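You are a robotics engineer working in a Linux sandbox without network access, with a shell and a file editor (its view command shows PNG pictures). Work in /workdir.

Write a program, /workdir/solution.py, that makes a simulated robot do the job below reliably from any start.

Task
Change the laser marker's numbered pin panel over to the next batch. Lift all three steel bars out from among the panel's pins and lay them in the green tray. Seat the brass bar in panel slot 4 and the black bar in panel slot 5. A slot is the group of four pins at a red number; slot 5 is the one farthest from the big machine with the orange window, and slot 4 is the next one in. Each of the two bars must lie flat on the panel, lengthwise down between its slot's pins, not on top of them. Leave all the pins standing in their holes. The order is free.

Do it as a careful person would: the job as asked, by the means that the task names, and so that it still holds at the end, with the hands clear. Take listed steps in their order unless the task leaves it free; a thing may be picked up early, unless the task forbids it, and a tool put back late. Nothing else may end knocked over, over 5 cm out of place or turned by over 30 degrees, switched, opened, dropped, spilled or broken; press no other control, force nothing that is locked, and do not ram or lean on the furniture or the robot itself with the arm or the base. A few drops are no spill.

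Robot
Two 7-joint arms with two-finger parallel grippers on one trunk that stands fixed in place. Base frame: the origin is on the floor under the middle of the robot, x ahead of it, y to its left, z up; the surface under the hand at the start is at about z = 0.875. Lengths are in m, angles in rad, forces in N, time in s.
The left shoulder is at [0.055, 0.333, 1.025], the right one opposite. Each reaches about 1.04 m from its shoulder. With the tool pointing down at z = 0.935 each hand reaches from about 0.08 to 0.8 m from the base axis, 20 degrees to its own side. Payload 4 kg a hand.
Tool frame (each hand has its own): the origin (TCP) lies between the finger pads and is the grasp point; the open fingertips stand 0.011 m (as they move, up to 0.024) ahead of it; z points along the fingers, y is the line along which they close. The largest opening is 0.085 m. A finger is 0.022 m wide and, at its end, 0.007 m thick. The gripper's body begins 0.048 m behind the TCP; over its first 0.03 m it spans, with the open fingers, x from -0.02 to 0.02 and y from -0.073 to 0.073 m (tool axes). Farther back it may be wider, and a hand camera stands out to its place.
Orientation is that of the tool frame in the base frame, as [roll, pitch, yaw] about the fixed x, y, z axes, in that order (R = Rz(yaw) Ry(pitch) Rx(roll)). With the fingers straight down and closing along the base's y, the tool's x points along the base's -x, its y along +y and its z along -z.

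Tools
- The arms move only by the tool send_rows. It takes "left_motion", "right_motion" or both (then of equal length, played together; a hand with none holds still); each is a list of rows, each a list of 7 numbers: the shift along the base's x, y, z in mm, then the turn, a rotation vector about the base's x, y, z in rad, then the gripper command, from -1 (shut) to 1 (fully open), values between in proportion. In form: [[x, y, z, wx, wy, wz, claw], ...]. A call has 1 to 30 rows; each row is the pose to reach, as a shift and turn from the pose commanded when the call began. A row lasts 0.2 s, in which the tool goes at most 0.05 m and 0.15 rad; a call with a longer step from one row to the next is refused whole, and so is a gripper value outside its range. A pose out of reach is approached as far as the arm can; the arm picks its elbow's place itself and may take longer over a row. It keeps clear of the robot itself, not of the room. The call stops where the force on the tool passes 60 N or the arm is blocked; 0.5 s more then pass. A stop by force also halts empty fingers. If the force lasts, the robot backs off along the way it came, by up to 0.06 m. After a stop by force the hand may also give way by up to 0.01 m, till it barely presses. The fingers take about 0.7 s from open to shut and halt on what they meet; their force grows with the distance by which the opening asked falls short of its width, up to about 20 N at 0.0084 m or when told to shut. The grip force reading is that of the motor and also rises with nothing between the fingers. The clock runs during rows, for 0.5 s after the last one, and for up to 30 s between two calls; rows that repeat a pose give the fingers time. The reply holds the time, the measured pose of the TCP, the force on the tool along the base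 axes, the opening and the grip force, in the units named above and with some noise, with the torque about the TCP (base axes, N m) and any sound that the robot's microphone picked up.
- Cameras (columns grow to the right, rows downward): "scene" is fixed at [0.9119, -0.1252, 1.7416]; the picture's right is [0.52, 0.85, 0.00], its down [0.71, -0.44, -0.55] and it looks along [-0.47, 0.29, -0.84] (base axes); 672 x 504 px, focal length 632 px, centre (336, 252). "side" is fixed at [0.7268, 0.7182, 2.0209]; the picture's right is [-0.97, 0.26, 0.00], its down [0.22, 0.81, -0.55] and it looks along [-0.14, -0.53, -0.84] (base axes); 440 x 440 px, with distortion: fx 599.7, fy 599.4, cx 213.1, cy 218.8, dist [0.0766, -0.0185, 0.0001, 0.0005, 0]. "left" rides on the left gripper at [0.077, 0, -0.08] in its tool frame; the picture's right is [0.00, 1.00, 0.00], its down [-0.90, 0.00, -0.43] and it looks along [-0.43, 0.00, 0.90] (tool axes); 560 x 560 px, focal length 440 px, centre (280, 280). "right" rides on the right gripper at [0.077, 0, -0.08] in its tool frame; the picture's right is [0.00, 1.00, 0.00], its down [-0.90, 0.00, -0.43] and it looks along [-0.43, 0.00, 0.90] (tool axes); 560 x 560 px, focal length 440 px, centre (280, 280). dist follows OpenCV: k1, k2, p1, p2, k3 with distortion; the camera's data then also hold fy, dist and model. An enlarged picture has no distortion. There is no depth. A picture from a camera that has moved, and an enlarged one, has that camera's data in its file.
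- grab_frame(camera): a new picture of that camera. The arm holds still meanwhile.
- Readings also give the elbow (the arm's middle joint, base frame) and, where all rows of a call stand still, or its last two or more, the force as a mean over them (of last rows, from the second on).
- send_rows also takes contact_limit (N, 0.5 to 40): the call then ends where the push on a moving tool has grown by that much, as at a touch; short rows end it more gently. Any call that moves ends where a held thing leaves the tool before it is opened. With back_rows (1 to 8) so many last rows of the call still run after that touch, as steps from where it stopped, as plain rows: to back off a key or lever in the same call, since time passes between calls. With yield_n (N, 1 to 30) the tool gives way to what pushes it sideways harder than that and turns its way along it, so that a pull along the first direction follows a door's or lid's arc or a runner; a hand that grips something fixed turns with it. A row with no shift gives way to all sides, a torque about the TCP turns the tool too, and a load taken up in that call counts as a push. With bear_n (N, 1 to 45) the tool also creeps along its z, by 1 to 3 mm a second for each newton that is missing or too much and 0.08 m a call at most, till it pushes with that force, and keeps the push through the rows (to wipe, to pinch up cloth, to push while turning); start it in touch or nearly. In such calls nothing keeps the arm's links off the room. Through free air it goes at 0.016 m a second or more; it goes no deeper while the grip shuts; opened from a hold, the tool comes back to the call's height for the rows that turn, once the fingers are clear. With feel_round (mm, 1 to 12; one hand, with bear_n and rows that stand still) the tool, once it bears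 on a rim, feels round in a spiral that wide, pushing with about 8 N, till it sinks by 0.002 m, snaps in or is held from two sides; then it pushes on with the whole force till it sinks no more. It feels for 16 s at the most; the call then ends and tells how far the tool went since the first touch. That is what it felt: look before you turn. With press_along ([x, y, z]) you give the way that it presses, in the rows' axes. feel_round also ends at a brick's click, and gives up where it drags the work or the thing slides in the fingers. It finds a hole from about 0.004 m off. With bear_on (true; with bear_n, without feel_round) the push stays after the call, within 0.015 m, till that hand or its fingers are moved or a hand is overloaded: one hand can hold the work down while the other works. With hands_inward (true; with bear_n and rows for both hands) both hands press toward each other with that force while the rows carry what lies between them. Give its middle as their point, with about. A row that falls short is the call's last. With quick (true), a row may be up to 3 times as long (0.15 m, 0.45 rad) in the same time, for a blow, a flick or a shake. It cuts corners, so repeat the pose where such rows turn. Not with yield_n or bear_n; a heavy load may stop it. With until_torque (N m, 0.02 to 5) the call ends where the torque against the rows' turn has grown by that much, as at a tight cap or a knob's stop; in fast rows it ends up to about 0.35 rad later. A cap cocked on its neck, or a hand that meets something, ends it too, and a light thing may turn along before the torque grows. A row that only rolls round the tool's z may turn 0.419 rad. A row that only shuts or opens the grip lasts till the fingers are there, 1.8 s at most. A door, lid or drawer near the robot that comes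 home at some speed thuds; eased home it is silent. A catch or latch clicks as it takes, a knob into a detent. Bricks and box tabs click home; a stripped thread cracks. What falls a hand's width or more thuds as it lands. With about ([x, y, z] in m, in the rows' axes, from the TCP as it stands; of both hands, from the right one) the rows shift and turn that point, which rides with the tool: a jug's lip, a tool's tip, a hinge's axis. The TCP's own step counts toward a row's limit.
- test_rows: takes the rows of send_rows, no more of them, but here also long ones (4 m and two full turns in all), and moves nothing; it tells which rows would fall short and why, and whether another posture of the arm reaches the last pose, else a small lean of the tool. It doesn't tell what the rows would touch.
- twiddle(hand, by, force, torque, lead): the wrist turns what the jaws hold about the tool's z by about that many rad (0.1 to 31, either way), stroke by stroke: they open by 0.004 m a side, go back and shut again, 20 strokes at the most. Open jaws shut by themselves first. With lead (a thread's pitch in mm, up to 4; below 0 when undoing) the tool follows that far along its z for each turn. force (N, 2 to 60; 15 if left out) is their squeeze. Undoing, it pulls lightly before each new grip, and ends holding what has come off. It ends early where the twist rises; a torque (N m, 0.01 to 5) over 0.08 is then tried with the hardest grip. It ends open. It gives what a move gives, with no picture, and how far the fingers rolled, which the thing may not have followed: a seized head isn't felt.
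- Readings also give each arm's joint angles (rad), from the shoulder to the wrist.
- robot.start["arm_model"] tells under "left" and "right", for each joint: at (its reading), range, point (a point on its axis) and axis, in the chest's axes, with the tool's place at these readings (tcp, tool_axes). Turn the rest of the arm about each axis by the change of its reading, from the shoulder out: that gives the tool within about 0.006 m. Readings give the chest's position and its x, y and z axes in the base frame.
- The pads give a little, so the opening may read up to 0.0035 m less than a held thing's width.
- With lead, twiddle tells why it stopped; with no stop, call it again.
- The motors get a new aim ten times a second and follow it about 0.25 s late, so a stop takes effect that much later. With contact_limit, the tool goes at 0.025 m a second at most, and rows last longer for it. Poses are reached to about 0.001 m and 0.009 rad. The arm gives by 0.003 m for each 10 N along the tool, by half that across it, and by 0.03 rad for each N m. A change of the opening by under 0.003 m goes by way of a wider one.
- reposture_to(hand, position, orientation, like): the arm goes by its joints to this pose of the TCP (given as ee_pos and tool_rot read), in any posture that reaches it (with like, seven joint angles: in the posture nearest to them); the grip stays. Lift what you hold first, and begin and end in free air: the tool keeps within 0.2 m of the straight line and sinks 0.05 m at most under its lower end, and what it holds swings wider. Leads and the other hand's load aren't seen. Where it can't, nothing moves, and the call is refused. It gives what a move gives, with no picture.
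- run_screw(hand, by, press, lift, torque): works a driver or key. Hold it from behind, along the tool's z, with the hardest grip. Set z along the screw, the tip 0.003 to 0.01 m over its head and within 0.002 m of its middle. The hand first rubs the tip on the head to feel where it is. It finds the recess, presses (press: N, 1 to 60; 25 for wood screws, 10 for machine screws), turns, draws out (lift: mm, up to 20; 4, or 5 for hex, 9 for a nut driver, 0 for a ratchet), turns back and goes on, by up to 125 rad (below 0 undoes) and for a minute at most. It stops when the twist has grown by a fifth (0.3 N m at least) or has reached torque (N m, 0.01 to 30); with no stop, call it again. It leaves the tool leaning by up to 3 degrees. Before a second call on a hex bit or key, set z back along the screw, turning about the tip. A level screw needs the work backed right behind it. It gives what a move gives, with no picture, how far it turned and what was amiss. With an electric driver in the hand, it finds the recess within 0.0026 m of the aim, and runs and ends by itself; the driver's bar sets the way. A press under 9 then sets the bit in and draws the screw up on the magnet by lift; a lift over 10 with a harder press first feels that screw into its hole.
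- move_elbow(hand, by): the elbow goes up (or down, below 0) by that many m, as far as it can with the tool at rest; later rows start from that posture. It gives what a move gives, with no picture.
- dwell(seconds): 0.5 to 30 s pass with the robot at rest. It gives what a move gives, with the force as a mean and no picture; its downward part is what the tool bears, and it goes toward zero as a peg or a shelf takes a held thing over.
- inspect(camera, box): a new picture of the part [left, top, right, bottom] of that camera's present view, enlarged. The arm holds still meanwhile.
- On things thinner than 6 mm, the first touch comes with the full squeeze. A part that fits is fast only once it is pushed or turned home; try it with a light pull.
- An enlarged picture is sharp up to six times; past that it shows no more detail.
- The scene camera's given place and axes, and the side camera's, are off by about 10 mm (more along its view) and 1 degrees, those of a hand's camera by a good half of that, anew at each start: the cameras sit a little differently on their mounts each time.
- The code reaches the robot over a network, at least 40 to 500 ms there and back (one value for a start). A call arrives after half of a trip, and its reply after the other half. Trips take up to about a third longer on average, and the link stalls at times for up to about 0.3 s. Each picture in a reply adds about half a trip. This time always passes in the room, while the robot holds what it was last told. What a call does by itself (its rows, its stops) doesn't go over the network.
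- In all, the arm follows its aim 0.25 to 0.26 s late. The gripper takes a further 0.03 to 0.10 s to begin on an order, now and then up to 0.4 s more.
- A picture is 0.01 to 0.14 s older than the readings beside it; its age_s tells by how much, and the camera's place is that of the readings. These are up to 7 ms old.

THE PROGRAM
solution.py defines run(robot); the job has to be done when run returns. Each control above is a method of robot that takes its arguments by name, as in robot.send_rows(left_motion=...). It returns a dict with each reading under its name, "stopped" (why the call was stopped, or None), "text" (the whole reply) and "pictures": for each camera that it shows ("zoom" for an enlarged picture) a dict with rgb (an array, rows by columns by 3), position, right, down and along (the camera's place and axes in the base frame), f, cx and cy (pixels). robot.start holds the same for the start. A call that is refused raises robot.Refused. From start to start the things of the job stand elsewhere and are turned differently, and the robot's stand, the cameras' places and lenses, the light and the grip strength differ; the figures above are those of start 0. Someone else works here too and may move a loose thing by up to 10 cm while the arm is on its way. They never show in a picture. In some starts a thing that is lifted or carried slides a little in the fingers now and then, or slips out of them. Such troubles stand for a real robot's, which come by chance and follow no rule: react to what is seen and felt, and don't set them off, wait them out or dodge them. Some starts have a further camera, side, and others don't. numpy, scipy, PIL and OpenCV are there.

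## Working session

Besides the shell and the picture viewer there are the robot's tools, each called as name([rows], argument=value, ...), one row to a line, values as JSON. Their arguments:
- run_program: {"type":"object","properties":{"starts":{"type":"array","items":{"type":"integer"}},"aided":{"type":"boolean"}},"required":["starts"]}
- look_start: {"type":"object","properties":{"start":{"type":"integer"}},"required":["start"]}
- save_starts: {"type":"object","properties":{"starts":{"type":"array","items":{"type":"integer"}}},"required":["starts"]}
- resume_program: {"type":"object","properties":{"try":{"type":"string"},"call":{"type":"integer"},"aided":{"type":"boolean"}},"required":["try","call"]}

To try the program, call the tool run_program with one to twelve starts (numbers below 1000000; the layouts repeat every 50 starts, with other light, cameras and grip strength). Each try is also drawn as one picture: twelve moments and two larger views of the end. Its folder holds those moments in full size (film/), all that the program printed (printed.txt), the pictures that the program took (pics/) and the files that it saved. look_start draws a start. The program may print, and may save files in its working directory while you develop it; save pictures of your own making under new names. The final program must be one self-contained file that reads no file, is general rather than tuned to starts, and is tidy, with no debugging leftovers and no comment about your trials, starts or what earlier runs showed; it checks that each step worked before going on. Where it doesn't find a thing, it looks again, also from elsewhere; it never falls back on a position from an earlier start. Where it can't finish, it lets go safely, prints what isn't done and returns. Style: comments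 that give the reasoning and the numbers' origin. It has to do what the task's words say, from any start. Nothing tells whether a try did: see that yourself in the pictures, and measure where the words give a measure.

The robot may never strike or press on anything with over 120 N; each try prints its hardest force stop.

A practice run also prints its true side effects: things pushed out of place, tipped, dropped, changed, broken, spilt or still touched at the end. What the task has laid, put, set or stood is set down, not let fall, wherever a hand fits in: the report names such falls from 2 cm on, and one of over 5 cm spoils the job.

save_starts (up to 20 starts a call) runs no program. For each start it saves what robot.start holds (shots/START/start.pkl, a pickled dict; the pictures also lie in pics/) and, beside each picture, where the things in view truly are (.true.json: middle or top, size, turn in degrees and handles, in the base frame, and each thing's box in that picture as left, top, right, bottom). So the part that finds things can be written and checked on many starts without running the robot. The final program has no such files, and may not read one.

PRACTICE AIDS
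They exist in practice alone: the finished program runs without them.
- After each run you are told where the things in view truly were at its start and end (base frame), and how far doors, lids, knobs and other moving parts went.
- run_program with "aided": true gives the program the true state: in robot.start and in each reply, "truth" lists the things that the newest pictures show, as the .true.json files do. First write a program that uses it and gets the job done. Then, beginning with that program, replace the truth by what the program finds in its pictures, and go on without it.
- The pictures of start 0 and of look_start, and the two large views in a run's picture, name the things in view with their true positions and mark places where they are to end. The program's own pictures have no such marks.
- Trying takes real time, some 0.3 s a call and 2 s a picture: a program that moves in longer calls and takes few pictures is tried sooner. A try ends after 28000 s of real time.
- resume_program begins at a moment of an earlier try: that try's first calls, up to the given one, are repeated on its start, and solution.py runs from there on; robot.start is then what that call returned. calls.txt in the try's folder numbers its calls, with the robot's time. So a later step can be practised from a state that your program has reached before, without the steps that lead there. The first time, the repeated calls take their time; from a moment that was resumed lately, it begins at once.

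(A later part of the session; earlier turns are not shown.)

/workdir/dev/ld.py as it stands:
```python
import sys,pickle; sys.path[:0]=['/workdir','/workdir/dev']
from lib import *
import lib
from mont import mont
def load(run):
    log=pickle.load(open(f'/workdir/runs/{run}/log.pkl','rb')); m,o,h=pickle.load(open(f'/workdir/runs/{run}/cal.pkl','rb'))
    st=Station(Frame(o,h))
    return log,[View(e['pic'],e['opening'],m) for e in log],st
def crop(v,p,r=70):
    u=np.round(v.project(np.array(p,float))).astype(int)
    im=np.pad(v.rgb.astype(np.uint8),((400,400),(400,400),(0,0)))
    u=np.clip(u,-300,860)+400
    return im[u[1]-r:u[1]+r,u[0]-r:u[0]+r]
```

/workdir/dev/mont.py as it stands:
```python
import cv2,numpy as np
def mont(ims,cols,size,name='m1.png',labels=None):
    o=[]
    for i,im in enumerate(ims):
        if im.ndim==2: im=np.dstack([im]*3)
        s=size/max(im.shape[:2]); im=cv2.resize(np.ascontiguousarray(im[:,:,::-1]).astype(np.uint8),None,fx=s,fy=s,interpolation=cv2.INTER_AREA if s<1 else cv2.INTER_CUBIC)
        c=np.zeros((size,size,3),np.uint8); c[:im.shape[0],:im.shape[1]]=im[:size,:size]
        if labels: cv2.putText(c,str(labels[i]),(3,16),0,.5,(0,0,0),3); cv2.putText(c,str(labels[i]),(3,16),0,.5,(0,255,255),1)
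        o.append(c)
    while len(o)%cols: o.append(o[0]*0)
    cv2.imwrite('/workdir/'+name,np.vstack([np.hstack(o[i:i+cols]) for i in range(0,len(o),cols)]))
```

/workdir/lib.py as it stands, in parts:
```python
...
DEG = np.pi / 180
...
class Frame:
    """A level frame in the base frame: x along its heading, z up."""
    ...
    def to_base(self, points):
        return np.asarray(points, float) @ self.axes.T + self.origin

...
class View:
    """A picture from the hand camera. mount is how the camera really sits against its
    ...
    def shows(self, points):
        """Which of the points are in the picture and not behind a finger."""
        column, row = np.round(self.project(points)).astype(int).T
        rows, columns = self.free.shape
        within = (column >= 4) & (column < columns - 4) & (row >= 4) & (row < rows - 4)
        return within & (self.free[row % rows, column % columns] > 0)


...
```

run_program(starts=[0,2,26,14,20,5], aided=true)

```text
start 0: the program ran to its end; ended at 662 s after 280 calls; force stops 0; side effects: bar was dropped, not set down; steel bar was let fall 8 cm into its place; picture: runs/010_start0/film.png
truly, at the start (base frame, m): steel bar middle [0.69, 0.215, 0.965], turned 135.0 degrees; done tray top [0.359, -0.011, 0.879], turned -97.0 degrees; brass bar middle [0.474, 0.049, 0.878], turned 135.0 degrees; panel slot 4 top [0.687, 0.212, 0.962], turned 135.0 degrees; black aluminium bar middle [0.544, -0.021, 0.88], turned 135.0 degrees; panel slot 5 top [0.636, 0.262, 0.962], turned 135.0 degrees; steel bar middle [0.737, 0.161, 0.965], turned 135.0 degrees; steel bar middle [0.788, 0.111, 0.965], turned 135.0 degrees; marked-parts tray middle [0.359, -0.011, 0.881], turned -97.0 degrees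; locating pin middle [0.61, 0.251, 0.963], turned 135.0 degrees; locating pin middle [0.625, 0.236, 0.963], turned 135.0 degrees; locating pin middle [0.647, 0.288, 0.963], turned 135.0 degrees; locating pin middle [0.662, 0.273, 0.963], turned 135.0 degrees; locating pin middle [0.661, 0.201, 0.963], turned 135.0 degrees; locating pin middle [0.676, 0.186, 0.963], turned 135.0 degrees; locating pin middle [0.698, 0.238, 0.963], turned 135.0 degrees
truly, at the end (base frame, m): steel bar middle [0.371, 0.036, 0.882], turned -157.0 degrees; done tray top [0.358, -0.011, 0.879], turned -97.0 degrees; brass bar middle [0.688, 0.211, 0.965], turned 135.0 degrees; panel slot 4 top [0.687, 0.212, 0.962], turned 135.0 degrees; black aluminium bar middle [0.638, 0.262, 0.965], turned 135.0 degrees; panel slot 5 top [0.636, 0.262, 0.962], turned 135.0 degrees; steel bar middle [0.357, -0.007, 0.882], turned -143.0 degrees; steel bar middle [0.353, -0.053, 0.882], turned -158.0 degrees; gauge lever middle [0.321, 0.788, 1.07], turned to -0.0 degrees (shut 0.0, open 30.0); marked-parts tray middle [0.358, -0.011, 0.881], turned -97.0 degrees; gauge plunger middle [0.356, 0.752, 1.012], slid to -0.0 (shut 0.0, open 0.014); degreaser spray middle [0.216, 0.81, 1.01], turned -60.0 degrees; thickness gauge middle [0.339, 0.735, 0.98], turned 135.0 degrees; station three button flap middle [0.577, -0.459, 0.893], turned to -0.0 degrees (shut 0.0, open 115.0); station three start button middle [0.583, -0.464, 0.891], slid to -0.0 (shut 0.0, open 0.004); parts scale middle [0.495, 0.608, 0.884], turned 135.0 degrees
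truly, parts that move: gauge lever turns from 0 (shut) to 30 (open) degrees: -0 at the start, -0 to -0 on the way, -0 at the end; gauge plunger slides from 0 (shut) to 14 (open) mm: -0 at the start, -0 to -0 on the way, -0 at the end; station three button flap turns from 0 (shut) to 115 (open) degrees: -0 at the start, -0 to -0 on the way, -0 at the end; station three start button slides from 0 (shut) to 4 (open) mm: -0 at the start, -0 to -0 on the way, -0 at the end; station two button flap turns from 0 (shut) to 115 (open) degrees: -0 at the start, -0 to -0 on the way, -0 at the end; station two start button slides from 0 (shut) to 4 (open) mm: -0 at the start, -0 to -0 on the way, -0 at the end
Setback: injected: the held thing left the tool
Setback: injected: the held thing left the tool
Setback: injected: the held thing left the tool
Setback: injected: the held thing left the tool
Setback: injected: the held thing left the tool
The panel is changed over.

start 2: the program ran to its end; ended at 782 s after 303 calls; force stops 0; side effects: none; picture: runs/010_start2/film.png
truly, at the start (base frame, m): steel bar middle [0.69, 0.215, 0.965], turned 135.0 degrees; done tray top [0.435, -0.115, 0.881], turned 140.0 degrees; brass bar middle [0.474, 0.049, 0.878], turned 135.0 degrees; panel slot 4 top [0.687, 0.212, 0.962], turned 135.0 degrees; black aluminium bar middle [0.54, 0.001, 0.88], turned -108.0 degrees; panel slot 5 top [0.636, 0.262, 0.962], turned 135.0 degrees; steel bar middle [0.737, 0.161, 0.965], turned 135.0 degrees; steel bar middle [0.788, 0.111, 0.965], turned 135.0 degrees; gauge lever middle [0.321, 0.788, 1.07], turned to -0.0 degrees (shut 0.0, open 30.0); gauge plunger middle [0.356, 0.752, 1.012], slid to -0.0 (shut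 0.0, open 0.014); marked-parts tray middle [0.435, -0.115, 0.883], turned 140.0 degrees; thickness gauge middle [0.339, 0.735, 0.98], turned 135.0 degrees; degreaser spray middle [0.216, 0.81, 1.01], turned -60.0 degrees; parts scale middle [0.495, 0.608, 0.884], turned 135.0 degrees; glass cleaner spray trigger middle [0.146, 0.955, 1.1], turned to -0.0 degrees (shut 0.0, open 20.0); parts scale tare button middle [0.517, 0.708, 0.894], slid to -0.0 (shut 0.0, open 0.002)
truly, at the end (base frame, m): steel bar middle [0.588, -0.04, 0.883], turned 8.0 degrees; done tray top [0.435, -0.115, 0.881], turned 140.0 degrees; brass bar middle [0.474, 0.049, 0.878], turned 135.0 degrees; panel slot 4 top [0.687, 0.212, 0.962], turned 135.0 degrees; black aluminium bar middle [0.54, 0.001, 0.88], turned -108.0 degrees; panel slot 5 top [0.636, 0.262, 0.962], turned 135.0 degrees; steel bar middle [0.468, -0.145, 0.884], turned -175.0 degrees; steel bar middle [0.411, -0.073, 0.884], turned -131.0 degrees; gauge lever middle [0.321, 0.788, 1.07], turned to -0.0 degrees (shut 0.0, open 30.0); locating pin middle [0.762, 0.1, 0.963], turned 135.0 degrees; locating pin middle [0.777, 0.085, 0.963], turned 135.0 degrees; gauge plunger middle [0.356, 0.752, 1.012], slid to -0.0 (shut 0.0, open 0.014); marked-parts tray middle [0.435, -0.115, 0.883], turned 140.0 degrees; degreaser spray middle [0.216, 0.81, 1.01], turned -60.0 degrees; thickness gauge middle [0.339, 0.735, 0.98], turned 135.0 degrees; station two button flap middle [0.754, -0.282, 0.893], turned to -0.0 degrees (shut 0.0, open 115.0)
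truly, parts that move: gauge lever turns from 0 (shut) to 30 (open) degrees: -0 at the start, -0 to -0 on the way, -0 at the end; gauge plunger slides from 0 (shut) to 14 (open) mm: -0 at the start, -0 to -0 on the way, -0 at the end; glass cleaner spray trigger turns from 0 (shut) to 20 (open) degrees: -0 at the start, -0 to -0 on the way, -0 at the end; parts scale tare button slides from 0 (shut) to 2 (open) mm: -0 at the start, -0 to -0 on the way, -0 at the end; station one button flap turns from 0 (shut) to 115 (open) degrees: -0 at the start, -0 to -0 on the way, -0 at the end; station two button flap turns from 0 (shut) to 115 (open) degrees: -0 at the start, -0 to -0 on the way, -0 at the end; station two start button slides from 0 (shut) to 4 (open) mm: -0 at the start, -0 to -0 on the way, -0 at the end; station three button flap turns from 0 (shut) to 115 (open) degrees: -0 at the start, -0 to -0 on the way, -0 at the end
Setback: injected: the held thing left the tool
Setback: the bar or the tray is no longer where it was
Setback: the bar came down on something
Setback: the bar came down on something
Setback: the bar came down on something
Setback: the bar came down on something
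Setback: the bar came down on something
Setback: the bar came down on something
Setback: the bar came down on something
Setback: the bar came down on something
Setback: the bar came down on something
Setback: the bar came down on something
Setback: the bar came down on something
Setback: the bar came down on something
Setback: the bar came down on something
Setback: the bar came down on something
Not done: the brass bar is not seated in slot 4; the black bar is not seated in slot 5; only 2 of the steel bars lie in the tray.

start 26: the program ran to its end; ended at 929 s after 407 calls; force stops 0; side effects: none; picture: runs/010_start26/film.png
truly, at the start (base frame, m): steel bar middle [0.69, 0.285, 0.965], turned 135.0 degrees; done tray top [0.398, -0.056, 0.88], turned -69.0 degrees; brass bar middle [0.474, 0.12, 0.878], turned 135.0 degrees; panel slot 4 top [0.687, 0.282, 0.962], turned 135.0 degrees; black aluminium bar middle [0.556, 0.035, 0.88], turned -158.0 degrees; panel slot 5 top [0.636, 0.333, 0.962], turned 135.0 degrees; steel bar middle [0.737, 0.232, 0.965], turned 135.0 degrees; steel bar middle [0.788, 0.181, 0.965], turned 135.0 degrees; marked-parts tray middle [0.398, -0.056, 0.882], turned -69.0 degrees; locating pin middle [0.61, 0.322, 0.963], turned 135.0 degrees; locating pin middle [0.625, 0.307, 0.963], turned 135.0 degrees
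truly, at the end (base frame, m): steel bar middle [0.391, -0.093, 0.883], turned -143.0 degrees; done tray top [0.398, -0.055, 0.88], turned -69.0 degrees; brass bar middle [0.686, 0.284, 0.965], turned 135.0 degrees; panel slot 4 top [0.687, 0.282, 0.962], turned 135.0 degrees; black aluminium bar middle [0.637, 0.334, 0.965], turned 135.0 degrees; panel slot 5 top [0.636, 0.333, 0.962], turned 135.0 degrees; steel bar middle [0.423, -0.079, 0.883], turned 34.0 degrees; steel bar middle [0.382, -0.015, 0.883], turned -144.0 degrees; marked-parts tray middle [0.398, -0.055, 0.882], turned -69.0 degrees; gauge lever middle [0.321, 0.859, 1.07], turned to -0.0 degrees (shut 0.0, open 30.0); gauge plunger middle [0.356, 0.823, 1.012], slid to -0.0 (shut 0.0, open 0.014); thickness gauge middle [0.339, 0.806, 0.98], turned 135.0 degrees; degreaser spray middle [0.216, 0.88, 1.01], turned -60.0 degrees; station three button flap middle [0.577, -0.388, 0.893], turned to -0.0 degrees (shut 0.0, open 115.0); station three start button middle [0.583, -0.393, 0.891], slid to -0.0 (shut 0.0, open 0.004); station two button flap middle [0.754, -0.211, 0.893], turned to -0.0 degrees (shut 0.0, open 115.0)
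truly, parts that move: gauge lever turns from 0 (shut) to 30 (open) degrees: -0 at the start, -0 to -0 on the way, -0 at the end; gauge plunger slides from 0 (shut) to 14 (open) mm: -0 at the start, -0 to -0 on the way, -0 at the end; station three button flap turns from 0 (shut) to 115 (open) degrees: -0 at the start, -0 to -0 on the way, -0 at the end; station three start button slides from 0 (shut) to 4 (open) mm: -0 at the start, -0 to -0 on the way, -0 at the end; station two button flap turns from 0 (shut) to 115 (open) degrees: -0 at the start, -0 to -0 on the way, -0 at the end; station two start button slides from 0 (shut) to 4 (open) mm: -0 at the start, -0 to -0 on the way, -0 at the end
Setback: injected: the held thing left the tool
Setback: stopped in row 9 (right hand): the held thing left the tool; the commanded pose is now the measured one
Setback: injected: the held thing left the tool
Setback: injected: the held thing left the tool
Setback: injected: the held thing left the tool
Setback: injected: the held thing left the tool
Setback: stopped in row 7 (right hand): the held thing left the tool; the commanded pose is now the measured one
The panel is changed over.

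start 14: the program ran to its end; ended at 783 s after 319 calls; force stops 0; side effects: bar was dropped, not set down; steel bar was let fall 7 cm into its place; picture: runs/010_start14/film.png
truly, at the start (base frame, m): steel bar middle [0.725, 0.179, 0.965], turned 135.0 degrees; done tray top [0.65, -0.185, 0.88], turned -33.0 degrees; brass bar middle [0.509, 0.014, 0.878], turned 135.0 degrees; panel slot 4 top [0.722, 0.176, 0.962], turned 135.0 degrees; black aluminium bar middle [0.58, -0.057, 0.88], turned 135.0 degrees; panel slot 5 top [0.672, 0.227, 0.962], turned 135.0 degrees; steel bar middle [0.773, 0.126, 0.965], turned 135.0 degrees; steel bar middle [0.823, 0.075, 0.965], turned 135.0 degrees; locating pin middle [0.646, 0.216, 0.963], turned 135.0 degrees; locating pin middle [0.661, 0.201, 0.963], turned 135.0 degrees; locating pin middle [0.683, 0.253, 0.963], turned 135.0 degrees; locating pin middle [0.696, 0.165, 0.963], turned 135.0 degrees; locating pin middle [0.698, 0.238, 0.963], turned 135.0 degrees; locating pin middle [0.711, 0.15, 0.963], turned 135.0 degrees; locating pin middle [0.733, 0.202, 0.963], turned 135.0 degrees; locating pin middle [0.748, 0.187, 0.963], turned 135.0 degrees
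truly, at the end (base frame, m): steel bar middle [0.703, -0.22, 0.882], turned 147.0 degrees; done tray top [0.655, -0.189, 0.88], turned -34.0 degrees; brass bar middle [0.723, 0.176, 0.965], turned 135.0 degrees; panel slot 4 top [0.722, 0.176, 0.962], turned 135.0 degrees; black aluminium bar middle [0.672, 0.228, 0.965], turned 135.0 degrees; panel slot 5 top [0.672, 0.227, 0.962], turned 135.0 degrees; steel bar middle [0.604, -0.158, 0.884], turned 147.0 degrees; steel bar middle [0.657, -0.189, 0.883], turned 146.0 degrees; degreaser spray trigger middle [0.233, 0.806, 1.1], turned to -0.0 degrees (shut 0.0, open 20.0); degreaser spray middle [0.251, 0.774, 1.01], turned -60.0 degrees; marked-parts tray middle [0.655, -0.189, 0.882], turned -34.0 degrees; glass cleaner spray middle [0.191, 0.884, 1.01], turned -75.0 degrees; station two button flap middle [0.79, -0.317, 0.893], turned to -0.0 degrees (shut 0.0, open 115.0)
truly, parts that move: degreaser spray trigger turns from 0 (shut) to 20 (open) degrees: -0 at the start, -0 to -0 on the way, -0 at the end; station two button flap turns from 0 (shut) to 115 (open) degrees: -0 at the start, -0 to -0 on the way, -0 at the end; station two start button slides from 0 (shut) to 4 (open) mm: -0 at the start, -0 to -0 on the way, -0 at the end
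Setback: injected: the held thing left the tool
Setback: injected: the held thing left the tool
Setback: injected: the held thing left the tool
Setback: injected: the held thing left the tool
Setback: injected: the held thing left the tool
Setback: no grip was found for the bars that are left
Not done: 1 of the pins are out of their holes.

start 20: the program ran to its end; ended at 1049 s after 421 calls; force stops 0; side effects: none; picture: runs/010_start20/film.png
truly, at the start (base frame, m): steel bar middle [0.76, 0.215, 0.965], turned 135.0 degrees; done tray top [0.419, -0.046, 0.879], turned -105.0 degrees; brass bar middle [0.544, 0.049, 0.878], turned 135.0 degrees; panel slot 4 top [0.758, 0.212, 0.962], turned 135.0 degrees; black aluminium bar middle [0.615, -0.021, 0.88], turned 135.0 degrees; panel slot 5 top [0.707, 0.262, 0.962], turned 135.0 degrees; steel bar middle [0.808, 0.161, 0.965], turned 135.0 degrees; steel bar middle [0.859, 0.111, 0.965], turned 135.0 degrees; marked-parts tray middle [0.419, -0.046, 0.881], turned -105.0 degrees; locating pin middle [0.681, 0.251, 0.963], turned 135.0 degrees; locating pin middle [0.696, 0.236, 0.963], turned 135.0 degrees; locating pin middle [0.718, 0.288, 0.963], turned 135.0 degrees; locating pin middle [0.733, 0.273, 0.963], turned 135.0 degrees; locating pin middle [0.732, 0.201, 0.963], turned 135.0 degrees; locating pin middle [0.747, 0.186, 0.963], turned 135.0 degrees; locating pin middle [0.768, 0.238, 0.963], turned 135.0 degrees
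truly, at the end (base frame, m): steel bar middle [0.43, -0.077, 0.882], turned 59.0 degrees; done tray top [0.44, -0.031, 0.879], turned -107.0 degrees; brass bar middle [0.758, 0.214, 0.965], turned 135.0 degrees; panel slot 4 top [0.758, 0.212, 0.962], turned 135.0 degrees; black aluminium bar middle [0.706, 0.263, 0.965], turned 135.0 degrees; panel slot 5 top [0.707, 0.262, 0.962], turned 135.0 degrees; steel bar middle [0.458, 0.028, 0.882], turned 58.0 degrees; steel bar middle [0.446, -0.019, 0.882], turned -106.0 degrees; marked-parts tray middle [0.44, -0.031, 0.881], turned -107.0 degrees; station three button flap middle [0.648, -0.459, 0.893], turned to -0.0 degrees (shut 0.0, open 115.0); station three start button middle [0.653, -0.464, 0.891], slid to -0.0 (shut 0.0, open 0.004); station two button flap middle [0.825, -0.282, 0.893], turned to -0.0 degrees (shut 0.0, open 115.0); station two start button middle [0.83, -0.287, 0.891], slid to -0.0 (shut 0.0, open 0.004)
truly, parts that move: station three button flap turns from 0 (shut) to 115 (open) degrees: -0 at the start, -0 to -0 on the way, -0 at the end; station three start button slides from 0 (shut) to 4 (open) mm: -0 at the start, -0 to -0 on the way, -0 at the end; station two button flap turns from 0 (shut) to 115 (open) degrees: -0 at the start, -0 to -0 on the way, -0 at the end; station two start button slides from 0 (shut) to 4 (open) mm: -0 at the start, -0 to -0 on the way, -0 at the end; station three upper jaw slides from 0 (shut) to 4 (open) mm: -0 at the start, -0 to -0 on the way, -0 at the end; station three lower jaw slides from 0 (shut) to 4 (open) mm: -0 at the start, -0 to -0 on the way, -0 at the end
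Setback: injected: the held thing left the tool
Setback: injected: the held thing left the tool
Setback: injected: the held thing left the tool
Setback: injected: the held thing left the tool
Setback: injected: the held thing left the tool
Setback: the fingers did not shut on the bar alone
The panel is changed over.

start 5: the program ran to its end; ended at 687 s after 305 calls; force stops 0; side effects: bar was dropped, not set down; steel bar was let fall 11 cm into its place; picture: runs/010_start5/film.png
truly, at the start (base frame, m): steel bar middle [0.725, 0.179, 0.965], turned 135.0 degrees; done tray top [0.484, -0.223, 0.879], turned 157.0 degrees; brass bar middle [0.509, 0.014, 0.878], turned 135.0 degrees; panel slot 4 top [0.722, 0.176, 0.962], turned 135.0 degrees; black aluminium bar middle [0.571, -0.071, 0.88], turned -119.0 degrees; panel slot 5 top [0.672, 0.227, 0.962], turned 135.0 degrees; steel bar middle [0.773, 0.126, 0.965], turned 135.0 degrees; steel bar middle [0.823, 0.075, 0.965], turned 135.0 degrees; marked-parts tray middle [0.484, -0.223, 0.881], turned 157.0 degrees; locating pin middle [0.646, 0.216, 0.963], turned 135.0 degrees; locating pin middle [0.661, 0.201, 0.963], turned 135.0 degrees; locating pin middle [0.683, 0.253, 0.963], turned 135.0 degrees; locating pin middle [0.696, 0.165, 0.963], turned 135.0 degrees; locating pin middle [0.698, 0.238, 0.963], turned 135.0 degrees; locating pin middle [0.711, 0.15, 0.963], turned 135.0 degrees
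truly, at the end (base frame, m): steel bar middle [0.485, -0.223, 0.882], turned 172.0 degrees; done tray top [0.485, -0.223, 0.879], turned 157.0 degrees; brass bar middle [0.724, 0.176, 0.965], turned 135.0 degrees; panel slot 4 top [0.722, 0.176, 0.962], turned 135.0 degrees; black aluminium bar middle [0.671, 0.228, 0.965], turned -45.0 degrees; panel slot 5 top [0.672, 0.227, 0.962], turned 135.0 degrees; steel bar middle [0.444, -0.204, 0.882], turned -172.0 degrees; steel bar middle [0.541, -0.245, 0.882], turned 158.0 degrees; marked-parts tray middle [0.485, -0.223, 0.881], turned 157.0 degrees; gauge plunger middle [0.392, 0.717, 1.012], slid to -0.0 (shut 0.0, open 0.014); degreaser spray middle [0.251, 0.774, 1.01], turned -60.0 degrees; thickness gauge middle [0.375, 0.7, 0.98], turned 135.0 degrees; glass cleaner spray middle [0.191, 0.884, 1.01], turned -75.0 degrees; station three button flap middle [0.613, -0.494, 0.893], turned to -0.0 degrees (shut 0.0, open 115.0); station three start button middle [0.618, -0.499, 0.891], slid to -0.0 (shut 0.0, open 0.004); station two button flap middle [0.79, -0.317, 0.893], turned to -0.0 degrees (shut 0.0, open 115.0)
truly, parts that move: gauge plunger slides from 0 (shut) to 14 (open) mm: -0 at the start, -0 to -0 on the way, -0 at the end; station three button flap turns from 0 (shut) to 115 (open) degrees: -0 at the start, -0 to -0 on the way, -0 at the end; station three start button slides from 0 (shut) to 4 (open) mm: -0 at the start, -0 to -0 on the way, -0 at the end; station two button flap turns from 0 (shut) to 115 (open) degrees: -0 at the start, -0 to -0 on the way, -0 at the end; station two start button slides from 0 (shut) to 4 (open) mm: -0 at the start, -0 to -0 on the way, -0 at the end
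Setback: injected: the held thing left the tool
Setback: injected: the held thing left the tool
Setback: stopped in row 1 (right hand): the held thing left the tool; the commanded pose is now the measured one
Setback: injected: the held thing left the tool
Setback: injected: the held thing left the tool
Setback: injected: the held thing left the tool
Setback: out of reach
The panel is changed over.
```

```bash
cd /workdir && cat > dev/story.sh <<'E'
#!/bin/bash
# story.sh run : compact story of falls and recoveries
grep -E '^# (DROP|TRUE|HOVERMISS|choose_plan|.*RAISED|let_go)|heardthud|stopped in row.*held thing' /workdir/runs/$1/trace.txt | awk '
/^# TRUE/ { if ($0 ~ /tilt 0 / && $0 !~ /MISS/ && !drop) next; key=$3 $4 $5 $6; if (key in seen && $0 !~ /MISS/) next; seen[key]=1 }
/^# DROP/ || /held thing/ {drop=1}
/RAISED.*(injected|held thing)/ {next}
/^[0-9]/ { if ($0 !~ /held thing/) next; print "REAL SLIP", $1, $4, $5, $6; next }
/^# let_go/ {next}
{print}' | sed -E 's/^# //; s/choose_plan //; s/([0-9]\.[0-9]{3})[0-9]/\1/g; s/, /,/g' | cut -c1-${2:-150}
E
chmod +x dev/story.sh; for s in 0 14 5; do echo == $s; dev/story.sh 010_start$s; done
```

```text
== 0
[steelF([0.736,0.160,0.962],45.0)r0.40] -> [G(t0 a0 l46 o0.028) F([0.357,-0.009,0.88],127.5) True]
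DROP steel at [-0.39,0.148,-0.022]
TRUE steel [0.005,0.071,0.003] yaw 0.0 tilt 0 [0.962,0.968] 0.375 pics 11-15
TRUE brass [-0.265,0.107,-0.084] yaw 0.0 tilt 0 [0.875,0.881] 0.687 pics 11-15
TRUE black [-0.265,0.008,-0.082] yaw 0.0 tilt 0 [0.877,0.883] 0.663 pics 11-15
TRUE steel [-0.39,0.15,-0.08] yaw -278.0 tilt 0 [0.879,0.885] 0.421 pics 11-15
TRUE steel [0.001,-0.071,0.003] yaw 0.0 tilt 0 [0.962,0.968] 0.294 pics 11-15
[steelF([0.689,0.214,0.962],45.0)r0.38] -> [G(t0 a0 l46 o0.028) F([0.371,0.034,0.88],112.5) True]
[steelF([0.787,0.109,0.962],45.0)r0.29] -> [G(t0 a0 l46 o0.028) F([0.342,-0.052,0.88],112.5) True]
DROP steel at [-0.43,0.129,-0.062]
TRUE steel [-0.428,0.129,-0.08] yaw -293.0 tilt 0 [0.879,0.885] 0.406 pics 20-24
[steelF([0.354,-0.008,0.88],129.0)r0.43] -> [G(t0 a-0.016 l46 o0.02) F([0.357,-0.009,0.88],127.5) True]
[steelF([0.342,-0.051,0.88],113.0)r0.41] -> [G(t0 a0 l46 o0.028) F([0.351,-0.054,0.88],112.5) True]
[brassF([0.472,0.047,0.877],45.0)r0.69] -> [G(t0 a0 l46 o0.028) F([0.686,0.211,0.962],45.0) True]
DROP brass at [0.001,0.071,0.011]
TRUE brass [0.001,0.071,0.003] yaw 0.0 tilt 0 [0.962,0.968] 0.505 pics 32-36
[brassF([0.686,0.211,0.962],45.0)r0.51] -> [G(t0 a0 l46 o0.028) F([0.686,0.211,0.962],45.0) True]
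DROP brass at [-0.025,0.07,0.031]
TRUE brass [-0.071,0.061,0.003] yaw 0.0 tilt 0 [0.962,0.968] 0.511 pics 38-52
[brassF([0.641,0.154,0.962],45.0)r0.51] -> [G(t0 a0 l46 o0.028) F([0.686,0.211,0.962],45.0) True]
DROP brass at [-0.071,0.062,0.014]
TRUE brass [-0.072,0.061,0.003] yaw -1.0 tilt 0 [0.962,0.968] 0.481 pics 53-67
[brassF([0.642,0.152,0.962],45.0)r0.48] -> [G(t0 a0 l46 o0.028) F([0.686,0.211,0.962],45.0) True]
[blackF([0.543,-0.022,0.877],45.0)r0.67] -> [G(t0 a0 l46 o0.028) F([0.635,0.262,0.962],45.0) True]
== 14
[steelF([0.724,0.178,0.962],45.0)r0.41] -> [G(t0 a0 l46 o0.028) F([0.649,-0.186,0.880],417.0) True]
DROP steel at [-0.307,-0.134,0.03]
TRUE steel [-0.238,-0.071,-0.082] yaw -51.0 tilt 3 [0.875,0.884] 0.305 pics 11-15
TRUE brass [-0.264,0.107,-0.084] yaw 0.0 tilt 0 [0.875,0.881] 0.709 pics 11-15
TRUE black [-0.264,0.007,-0.082] yaw 0.0 tilt 0 [0.877,0.883] 0.650 pics 11-15
TRUE steel [0.001,-0.0,0.003] yaw 0.0 tilt 0 [0.962,0.968] 0.260 pics 11-15
TRUE steel [0.001,-0.072,0.003] yaw 0.0 tilt 0 [0.962,0.968] 0.339 pics 11-15
[steelF([0.822,0.074,0.962],45.0)r0.34] -> [G(t0 a0 l46 o0.028) F([0.649,-0.186,0.880],417.0) True]
DROP steel at [-0.307,-0.135,-0.07]
TRUE steel [-0.305,-0.135,-0.079] yaw 12.0 tilt 1 [0.88,0.887] 0.578 pics 17-21
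[steelF([0.771,0.125,0.962],45.0)r0.34] -> [G(t0 a0 l46 o0.028) F([0.699,-0.219,0.880],417.0) True]
DROP steel at [-0.271,-0.177,0.028]
TRUE steel [-0.216,-0.139,-0.084] yaw 14.0 tilt 0 [0.875,0.881] 0.235 pics 22-36
[steelF([0.652,-0.186,0.880],57.0)r0.66] -> [G(t0 a0 l46 o0.028) F([0.649,-0.186,0.880],417.0) True]
[steelF([0.652,-0.093,0.877],177.0)r0.28] -> [G(t180 a0 l46 o0.02) F([0.699,-0.219,0.880],237.0) True]
DROP steel at [-0.295,-0.192,-0.057]
TRUE steel [-0.293,-0.186,-0.079] yaw -6.0 tilt 1 [0.879,0.886] 0.590 pics 40-54
TRUE steel [-0.216,-0.139,-0.084] yaw 14.0 tilt 0 [0.875,0.881] MISS pics 40-54
[steelF([0.696,-0.215,0.880],221.0)r0.59] -> [G(t180 a0 l46 o0.028) F([0.701,-0.220,0.880],237.0) True]
DROP steel at [-0.294,-0.187,-0.068]
TRUE steel [-0.293,-0.187,-0.079] yaw -6.0 tilt 1 [0.879,0.886] 0.558 pics 55-59
TRUE steel [-0.216,-0.139,-0.084] yaw 14.0 tilt 0 [0.875,0.881] MISS pics 55-59
[steelF([0.697,-0.215,0.880],221.0)r0.56] -> [G(t180 a0 l46 o0.028) F([0.701,-0.220,0.880],237.0) True]
[steelF([0.723,-0.116,0.877],53.0)r0.23] -> None
[steelF([0.718,-0.126,0.877],59.0)r0.00] -> None
[brassF([0.507,0.011,0.877],45.0)r0.70] -> [G(t0 a0 l46 o0.028) F([0.721,0.175,0.962],45.0) True]
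[steelF([0.723,-0.116,0.877],53.0)r0.23] -> None
[steelF([0.718,-0.126,0.877],59.0)r0.00] -> None
[blackF([0.578,-0.056,0.877],45.0)r0.64] -> [G(t0 a0 l46 o0.028) F([0.670,0.226,0.962],45.0) True]
[steelF([0.723,-0.116,0.877],53.0)r0.23] -> None
[steelF([0.718,-0.126,0.877],59.0)r0.00] -> None
TRUE steel [-0.216,-0.139,-0.084] yaw 14.0 tilt 0 [0.875,0.881] MISS pics 68-82
TRUE steel [-0.305,-0.141,-0.079] yaw 12.0 tilt 1 [0.88,0.887] 0.650 pics 68-82
[steelF([0.656,-0.190,0.880],57.0)r0.65] -> [G(t0 a0 l46 o0.028) F([0.653,-0.191,0.880],417.0) True]
[steelF([0.718,-0.126,0.877],59.0)r0.00] -> [G(t0 a0 l46 o0.028) F([0.603,-0.158,0.880],417.0) True]
== 5
[steelF([0.823,0.076,0.962],44.9)r0.35] -> [G(t0 a0 l46 o0.028) F([0.539,-0.245,0.880],427.4) True]
DROP steel at [-0.429,-0.098,-0.056]
TRUE steel [0.003,0.071,0.003] yaw 0.0 tilt 0 [0.962,0.968] 0.329 pics 11-15
TRUE brass [-0.267,0.106,-0.084] yaw 0.0 tilt 0 [0.875,0.881] 0.647 pics 11-15
TRUE black [-0.283,0.002,-0.082] yaw -254.0 tilt 0 [0.877,0.883] 0.568 pics 11-15
TRUE steel [-0.001,-0.001,0.003] yaw 0.0 tilt 0 [0.962,0.968] 0.286 pics 11-15
TRUE steel [-0.427,-0.097,-0.08] yaw 23.0 tilt 0 [0.879,0.885] 0.455 pics 11-15
[steelF([0.725,0.18,0.962],44.9)r0.33] -> [G(t0 a0 l46 o0.028) F([0.484,-0.222,0.880],442.4) True]
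[steelF([0.772,0.127,0.962],44.9)r0.29] -> [G(t0 a0 l46 o0.028) F([0.443,-0.205,0.880],457.4) True]
[steelF([0.537,-0.241,0.880],68.9)r0.46] -> [G(t0 a0 l46 o0.028) F([0.539,-0.245,0.880],427.4) True]
DROP steel at [-0.427,-0.099,-0.084]
REAL SLIP 102 [0.656,0.138,1.036]
TRUE steel [-0.074,0.092,0.003] yaw 0.0 tilt 0 [0.962,0.968] 0.315 pics 29-43
[steelF([0.654,0.140,0.962],44.9)r0.32] -> [G(t0 a0 l46 o0.028) F([0.539,-0.245,0.880],427.4) True]
DROP steel at [-0.428,-0.098,-0.022]
TRUE steel [-0.429,-0.1,-0.08] yaw 22.0 tilt 0 [0.879,0.885] 0.438 pics 44-48
[steelF([0.538,-0.246,0.880],68.9)r0.44] -> [G(t0 a0 l46 o0.028) F([0.539,-0.245,0.880],427.4) True]
DROP steel at [-0.428,-0.1,-0.039]
TRUE steel [-0.427,-0.1,-0.08] yaw 22.0 tilt 0 [0.879,0.885] 0.408 pics 49-53
[steelF([0.539,-0.245,0.880],68.9)r0.41] -> [G(t0 a0 l46 o0.028) F([0.539,-0.245,0.880],427.4) True]
DROP steel at [-0.426,-0.099,-0.068]
TRUE steel [-0.428,-0.1,-0.08] yaw 22.0 tilt 0 [0.879,0.885] 0.425 pics 54-58
[steelF([0.539,-0.244,0.880],68.9)r0.43] -> [G(t0 a0 l46 o0.028) F([0.539,-0.245,0.880],427.4) True]
[brassF([0.508,0.013,0.877],44.9)r0.67] -> [G(t0 a0 l46 o0.028) F([0.513,0.012,0.876],44.9) False]
survey RAISED Setback('out of reach')
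TRUE brass [-0.266,0.101,-0.084] yaw 0.0 tilt 0 [0.875,0.881] 0.680 pics 63-67
[brassF([0.512,0.011,0.877],44.9)r0.68] -> [G(t0 a0 l46 o0.028) F([0.722,0.177,0.962],44.9) True]
[blackF([0.568,-0.070,0.877],152.9)r0.59] -> [G(t180 a0 l46 o0.028) F([0.671,0.228,0.962],-135.1) True]
```

```bash
cd /workdir && for s in 20 2; do echo == $s; dev/story.sh 010_start$s 130 | grep -v 'TRUE b.*tilt 0' | uniq | head -32; done; grep '^# survey tray' runs/010_start20/trace.txt | cut -c1-55 | uniq -c
```

```text
== 20
[steelF([0.808,0.16,0.962],45.1)r0.47] -> [G(t0 a0 l46 o0.028) F([0.422,-0.032,0.880],330.1) True]
DROP steel at [-0.001,0.0,0.014]
TRUE steel [0.003,0.073,0.002] yaw 0.0 tilt 0 [0.962,0.968] 0.296 pics 11-15
TRUE steel [0.002,0.001,0.002] yaw 2.0 tilt 0 [0.962,0.968] 0.398 pics 11-15
TRUE steel [-0.0,-0.07,0.002] yaw 0.0 tilt 0 [0.962,0.968] 0.479 pics 11-15
[steelF([0.860,0.109,0.962],45.1)r0.48] -> [G(t0 a0 l46 o0.028) F([0.424,-0.030,0.880],330.1) True]
DROP steel at [-0.167,0.015,0.03]
TRUE steel [-0.099,-0.016,0.002] yaw 5.0 tilt 0 [0.962,0.968] 0.281 pics 16-30
[steelF([0.762,0.213,0.962],45.1)r0.57] -> [G(t0 a0 l46 o0.028) F([0.424,-0.030,0.880],330.1) True]
DROP steel at [-0.048,0.078,0.03]
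[steelF([0.762,0.213,0.962],45.1)r0.56] -> [G(t0 a0 l46 o0.028) F([0.424,-0.030,0.880],330.1) True]
DROP steel at [-0.41,0.137,-0.023]
TRUE steel [-0.424,0.135,-0.078] yaw -9.0 tilt 90 [0.879,0.892] MISS pics 46-60
[steelF([0.810,0.161,0.962],45.1)r0.50] -> [G(t0 a0 l46 o0.028) F([0.435,0.012,0.880],330.1) True]
DROP steel at [0.002,-0.001,0.008]
TRUE steel [-0.424,0.135,-0.078] yaw -9.0 tilt 90 [0.879,0.892] MISS pics 61-75
TRUE steel [0.001,-0.001,0.002] yaw 0.0 tilt 0 [0.962,0.968] 0.530 pics 61-75
[steelF([0.811,0.16,0.962],45.1)r0.53] -> [G(t0 a0 l46 o0.028) F([0.435,0.012,0.880],330.1) True]
[steelF([0.752,0.079,0.962],49.1)r0.30] -> [G(t0 a0.008 l46 o0.028) F([0.425,-0.093,0.880],90.1) True]
[steelF([0.414,-0.044,0.877],36.0)r0.00] -> [G(t0 a0.024 l25 o0.028) F([0.407,-0.057,0.880],90.1) True]
HOVERMISS pic 81
pick RAISED Setback('the fingers did not shut on the bar alone')
TRUE steel [-0.426,0.128,-0.078] yaw -15.0 tilt 90 [0.879,0.892] MISS pics 82-86
[steelF([0.413,-0.042,0.880],149.1)r0.21] -> None
[steelF([0.418,-0.05,0.877],30.0)r0.00] -> [G(t90 a0 l46 o0.078) F([0.521,-0.067,0.876],270.1) False]
HOVERMISS pic 86
TRUE steel [-0.361,0.04,-0.08] yaw -309.0 tilt 90 [0.877,0.89] 0.237 pics 88-102
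TRUE steel [-0.453,0.096,-0.081] yaw -279.0 tilt 0 [0.879,0.885] 0.584 pics 88-102
[steelF([0.422,-0.092,0.880],125.1)r0.58] -> [G(t180 a0 l46 o0.028) F([0.445,-0.018,0.880],163.6) True]
[steelF([0.523,-0.067,0.877],181.1)r0.24] -> [G(t180 a0 l46 o0.028) F([0.432,-0.061,0.880],148.6) True]
TRUE steel [-0.364,0.031,-0.083] yaw 0.0 tilt 180 [0.877,0.883] 0.286 pics 107-111
[steelF([0.531,-0.075,0.877],45.1)r0.29] -> [G(t0 a0 l46 o0.028) F([0.428,-0.075,0.880],328.6) True]
== 2
[steelF([0.689,0.214,0.962],45.1)r0.37] -> [G(t0 a0 l46 o0.028) F([0.468,-0.145,0.880],454.6) True]
DROP steel at [-0.271,0.007,0.03]
TRUE steel [-0.209,0.017,-0.076] yaw -63.0 tilt 89 [0.875,0.897] MISS pics 11-15
TRUE steel [-0.0,-0.001,0.003] yaw 0.0 tilt 0 [0.962,0.968] 0.329 pics 11-15
TRUE steel [0.0,-0.072,0.003] yaw 0.0 tilt 0 [0.962,0.968] 0.285 pics 11-15
[steelF([0.736,0.160,0.962],45.1)r0.33] -> [G(t0 a0 l46 o0.028) F([0.468,-0.145,0.880],454.6) True]
[steelF([0.787,0.111,0.962],45.1)r0.29] -> [G(t0 a0 l46 o0.028) F([0.411,-0.073,0.880],139.6) True]
[steelF([0.538,0.016,0.877],165.1)r0.28] -> [G(t-90 a0 l25 o0.078) F([0.405,-0.104,0.880],154.6) True]
pick RAISED Setback('the bar or the tray is no longer where it was')
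TRUE steel [-0.209,0.017,-0.076] yaw -63.0 tilt 89 [0.875,0.897] MISS pics 22-26
[steelF([0.539,0.017,0.877],165.1)r0.28] -> None
[steelF([0.577,0.026,0.877],-18.0)r0.00] -> [G(t90 a0 l25 o0.078) F([0.399,-0.111,0.880],334.6) True]
HOVERMISS pic 26
set_aside RAISED Setback('the bar came down on something')
TRUE steel [-0.0,-0.036,0.085] yaw -266.0 tilt 89 [1.035,1.059] MISS pics 28-32
TRUE steel [-0.001,0.108,0.083] yaw -269.0 tilt 90 [1.033,1.057] MISS pics 28-32
TRUE steel [-0.326,-0.001,0.169] yaw -91.0 tilt 90 [1.12,1.142] MISS pics 28-32
TRUE steel [-0.477,0.0,0.17] yaw -94.0 tilt 89 [1.121,1.143] MISS pics 28-32
set_aside RAISED Setback('the bar came down on something')
TRUE steel [0.0,-0.037,0.083] yaw -268.0 tilt 90 [1.033,1.057] MISS pics 33-37
TRUE steel [0.001,0.108,0.085] yaw -267.0 tilt 90 [1.035,1.059] MISS pics 33-37
TRUE steel [-0.328,-0.0,0.168] yaw -92.0 tilt 90 [1.119,1.141] MISS pics 33-37
TRUE steel [-0.477,0.0,0.17] yaw -92.0 tilt 90 [1.121,1.143] MISS pics 33-37
set_aside RAISED Setback('the bar came down on something')
TRUE steel [0.0,-0.037,0.084] yaw -268.0 tilt 90 [1.034,1.058] MISS pics 38-42
TRUE steel [-0.002,0.108,0.085] yaw -267.0 tilt 89 [1.034,1.059] MISS pics 38-42
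TRUE steel [-0.327,-0.0,0.168] yaw -91.0 tilt 90 [1.119,1.141] MISS pics 38-42
TRUE steel [-0.476,-0.0,0.171] yaw -95.0 tilt 89 [1.122,1.144] MISS pics 38-42
set_aside RAISED Setback('the bar came down on something')
TRUE steel [-0.001,-0.035,0.083] yaw -268.0 tilt 90 [1.033,1.057] MISS pics 43-47
TRUE steel [0.001,0.108,0.085] yaw -268.0 tilt 90 [1.035,1.059] MISS pics 43-47
TRUE steel [-0.328,-0.001,0.168] yaw -92.0 tilt 90 [1.119,1.14] MISS pics 43-47
      1 # survey tray F([0.4187, -0.0468, 0.8757],75.1)[brassF(
      1 # survey tray F([0.4201, -0.0454, 0.8757],75.1)[brassF(
      2 # survey tray F([0.4201, -0.0454, 0.8757],75.1)[blackF(
      2 # survey tray F([0.4201, -0.0454, 0.8757],75.1)[brassF(
      1 # survey tray F([0.4243, -0.0524, 0.8757],72.1)[brassF(
      1 # survey tray F([0.4413, -0.0326, 0.8757],73.6)[blackF(
      1 # survey tray F([0.4413, -0.0326, 0.8757],73.6)[brassF(
      1 # survey tray F([0.4413, -0.0326, 0.8757],73.6)[steelF(
```

```bash
cd /workdir/dev && cat > mkset.py <<'E'
# collect (view, station, true bars) from aided runs into one pickle
from ld import *
import glob,os,sys
S=[]
for d in sorted(glob.glob('/workdir/runs/0*_start*')):
    run=os.path.basename(d)
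    if int(run[:3])<10 or not os.path.exists(d+'/cal.pkl'): continue
    log=pickle.load(open(d+'/log.pkl','rb'))
    if not log[0]['truth']: continue
    m,o,h=pickle.load(open(d+'/cal.pkl','rb')); panel=Frame(o,h)
    for i,e in enumerate(log):
        if i<6: continue
        T=[t for t in e['truth'] if t['name'].endswith(' bar')]
        if e['opening']<0.014 or any(t['centre'][2]>0.985 or 0.9<t['centre'][2]<0.96 for t in T): continue
        S.append(dict(run=run,i=i,pic=e['pic'],opening=e['opening'],mount=m,panel=(o,h),T=T,tray=[t for t in e['truth'] if t['name']=='marked-parts tray']))
pickle.dump(S,open('set.pkl','wb')); print(len(S))
E
python mkset.py && cat > a2.py <<'E'
from ld import *
S=pickle.load(open('set.pkl','rb'))
from collections import OrderedDict
U=OrderedDict()
for s in S:
    v=View(s['pic'],s['opening'],s['mount'])
    for t in s['T']:
        h=t['foot_top_z'][1]-t['foot_top_z'][0]
        if h<0.0095: continue
        f=Frame(t['centre'],(t['yaw']+90)*DEG)
        if v.shows(f.to_base([[-.035,0,0],[0,0,0],[.035,0,0]])).all():
            U.setdefault((s['run'],tuple(t['centre']),t['name'][:5],t['tilt'],round(h,3)),[]).append((s,v))
ims=[];lab=[]
for k,l in U.items():
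    print(k,len(l))
    seen=[]
    for s,v in l:
        if any(np.linalg.norm(v.place-p)<0.02 for p in seen) or len(seen)>=5: continue
        seen.append(v.place); ims.append(crop(v,k[1],110)); lab.append(f"{k[0][4:]} {s['i']}")
mont(ims[:24],6,220,'m1.png',lab)
E
python a2.py
```

```text
427
('010_start2', (0.577, 0.026, 0.886), 'steel', 89, 0.022) 4
('010_start20', (0.414, -0.044, 0.885), 'steel', 90, 0.013) 6
('010_start20', (0.418, -0.05, 0.885), 'steel', 90, 0.013) 3
('010_start20', (0.526, -0.067, 0.883), 'steel', 90, 0.013) 6
```

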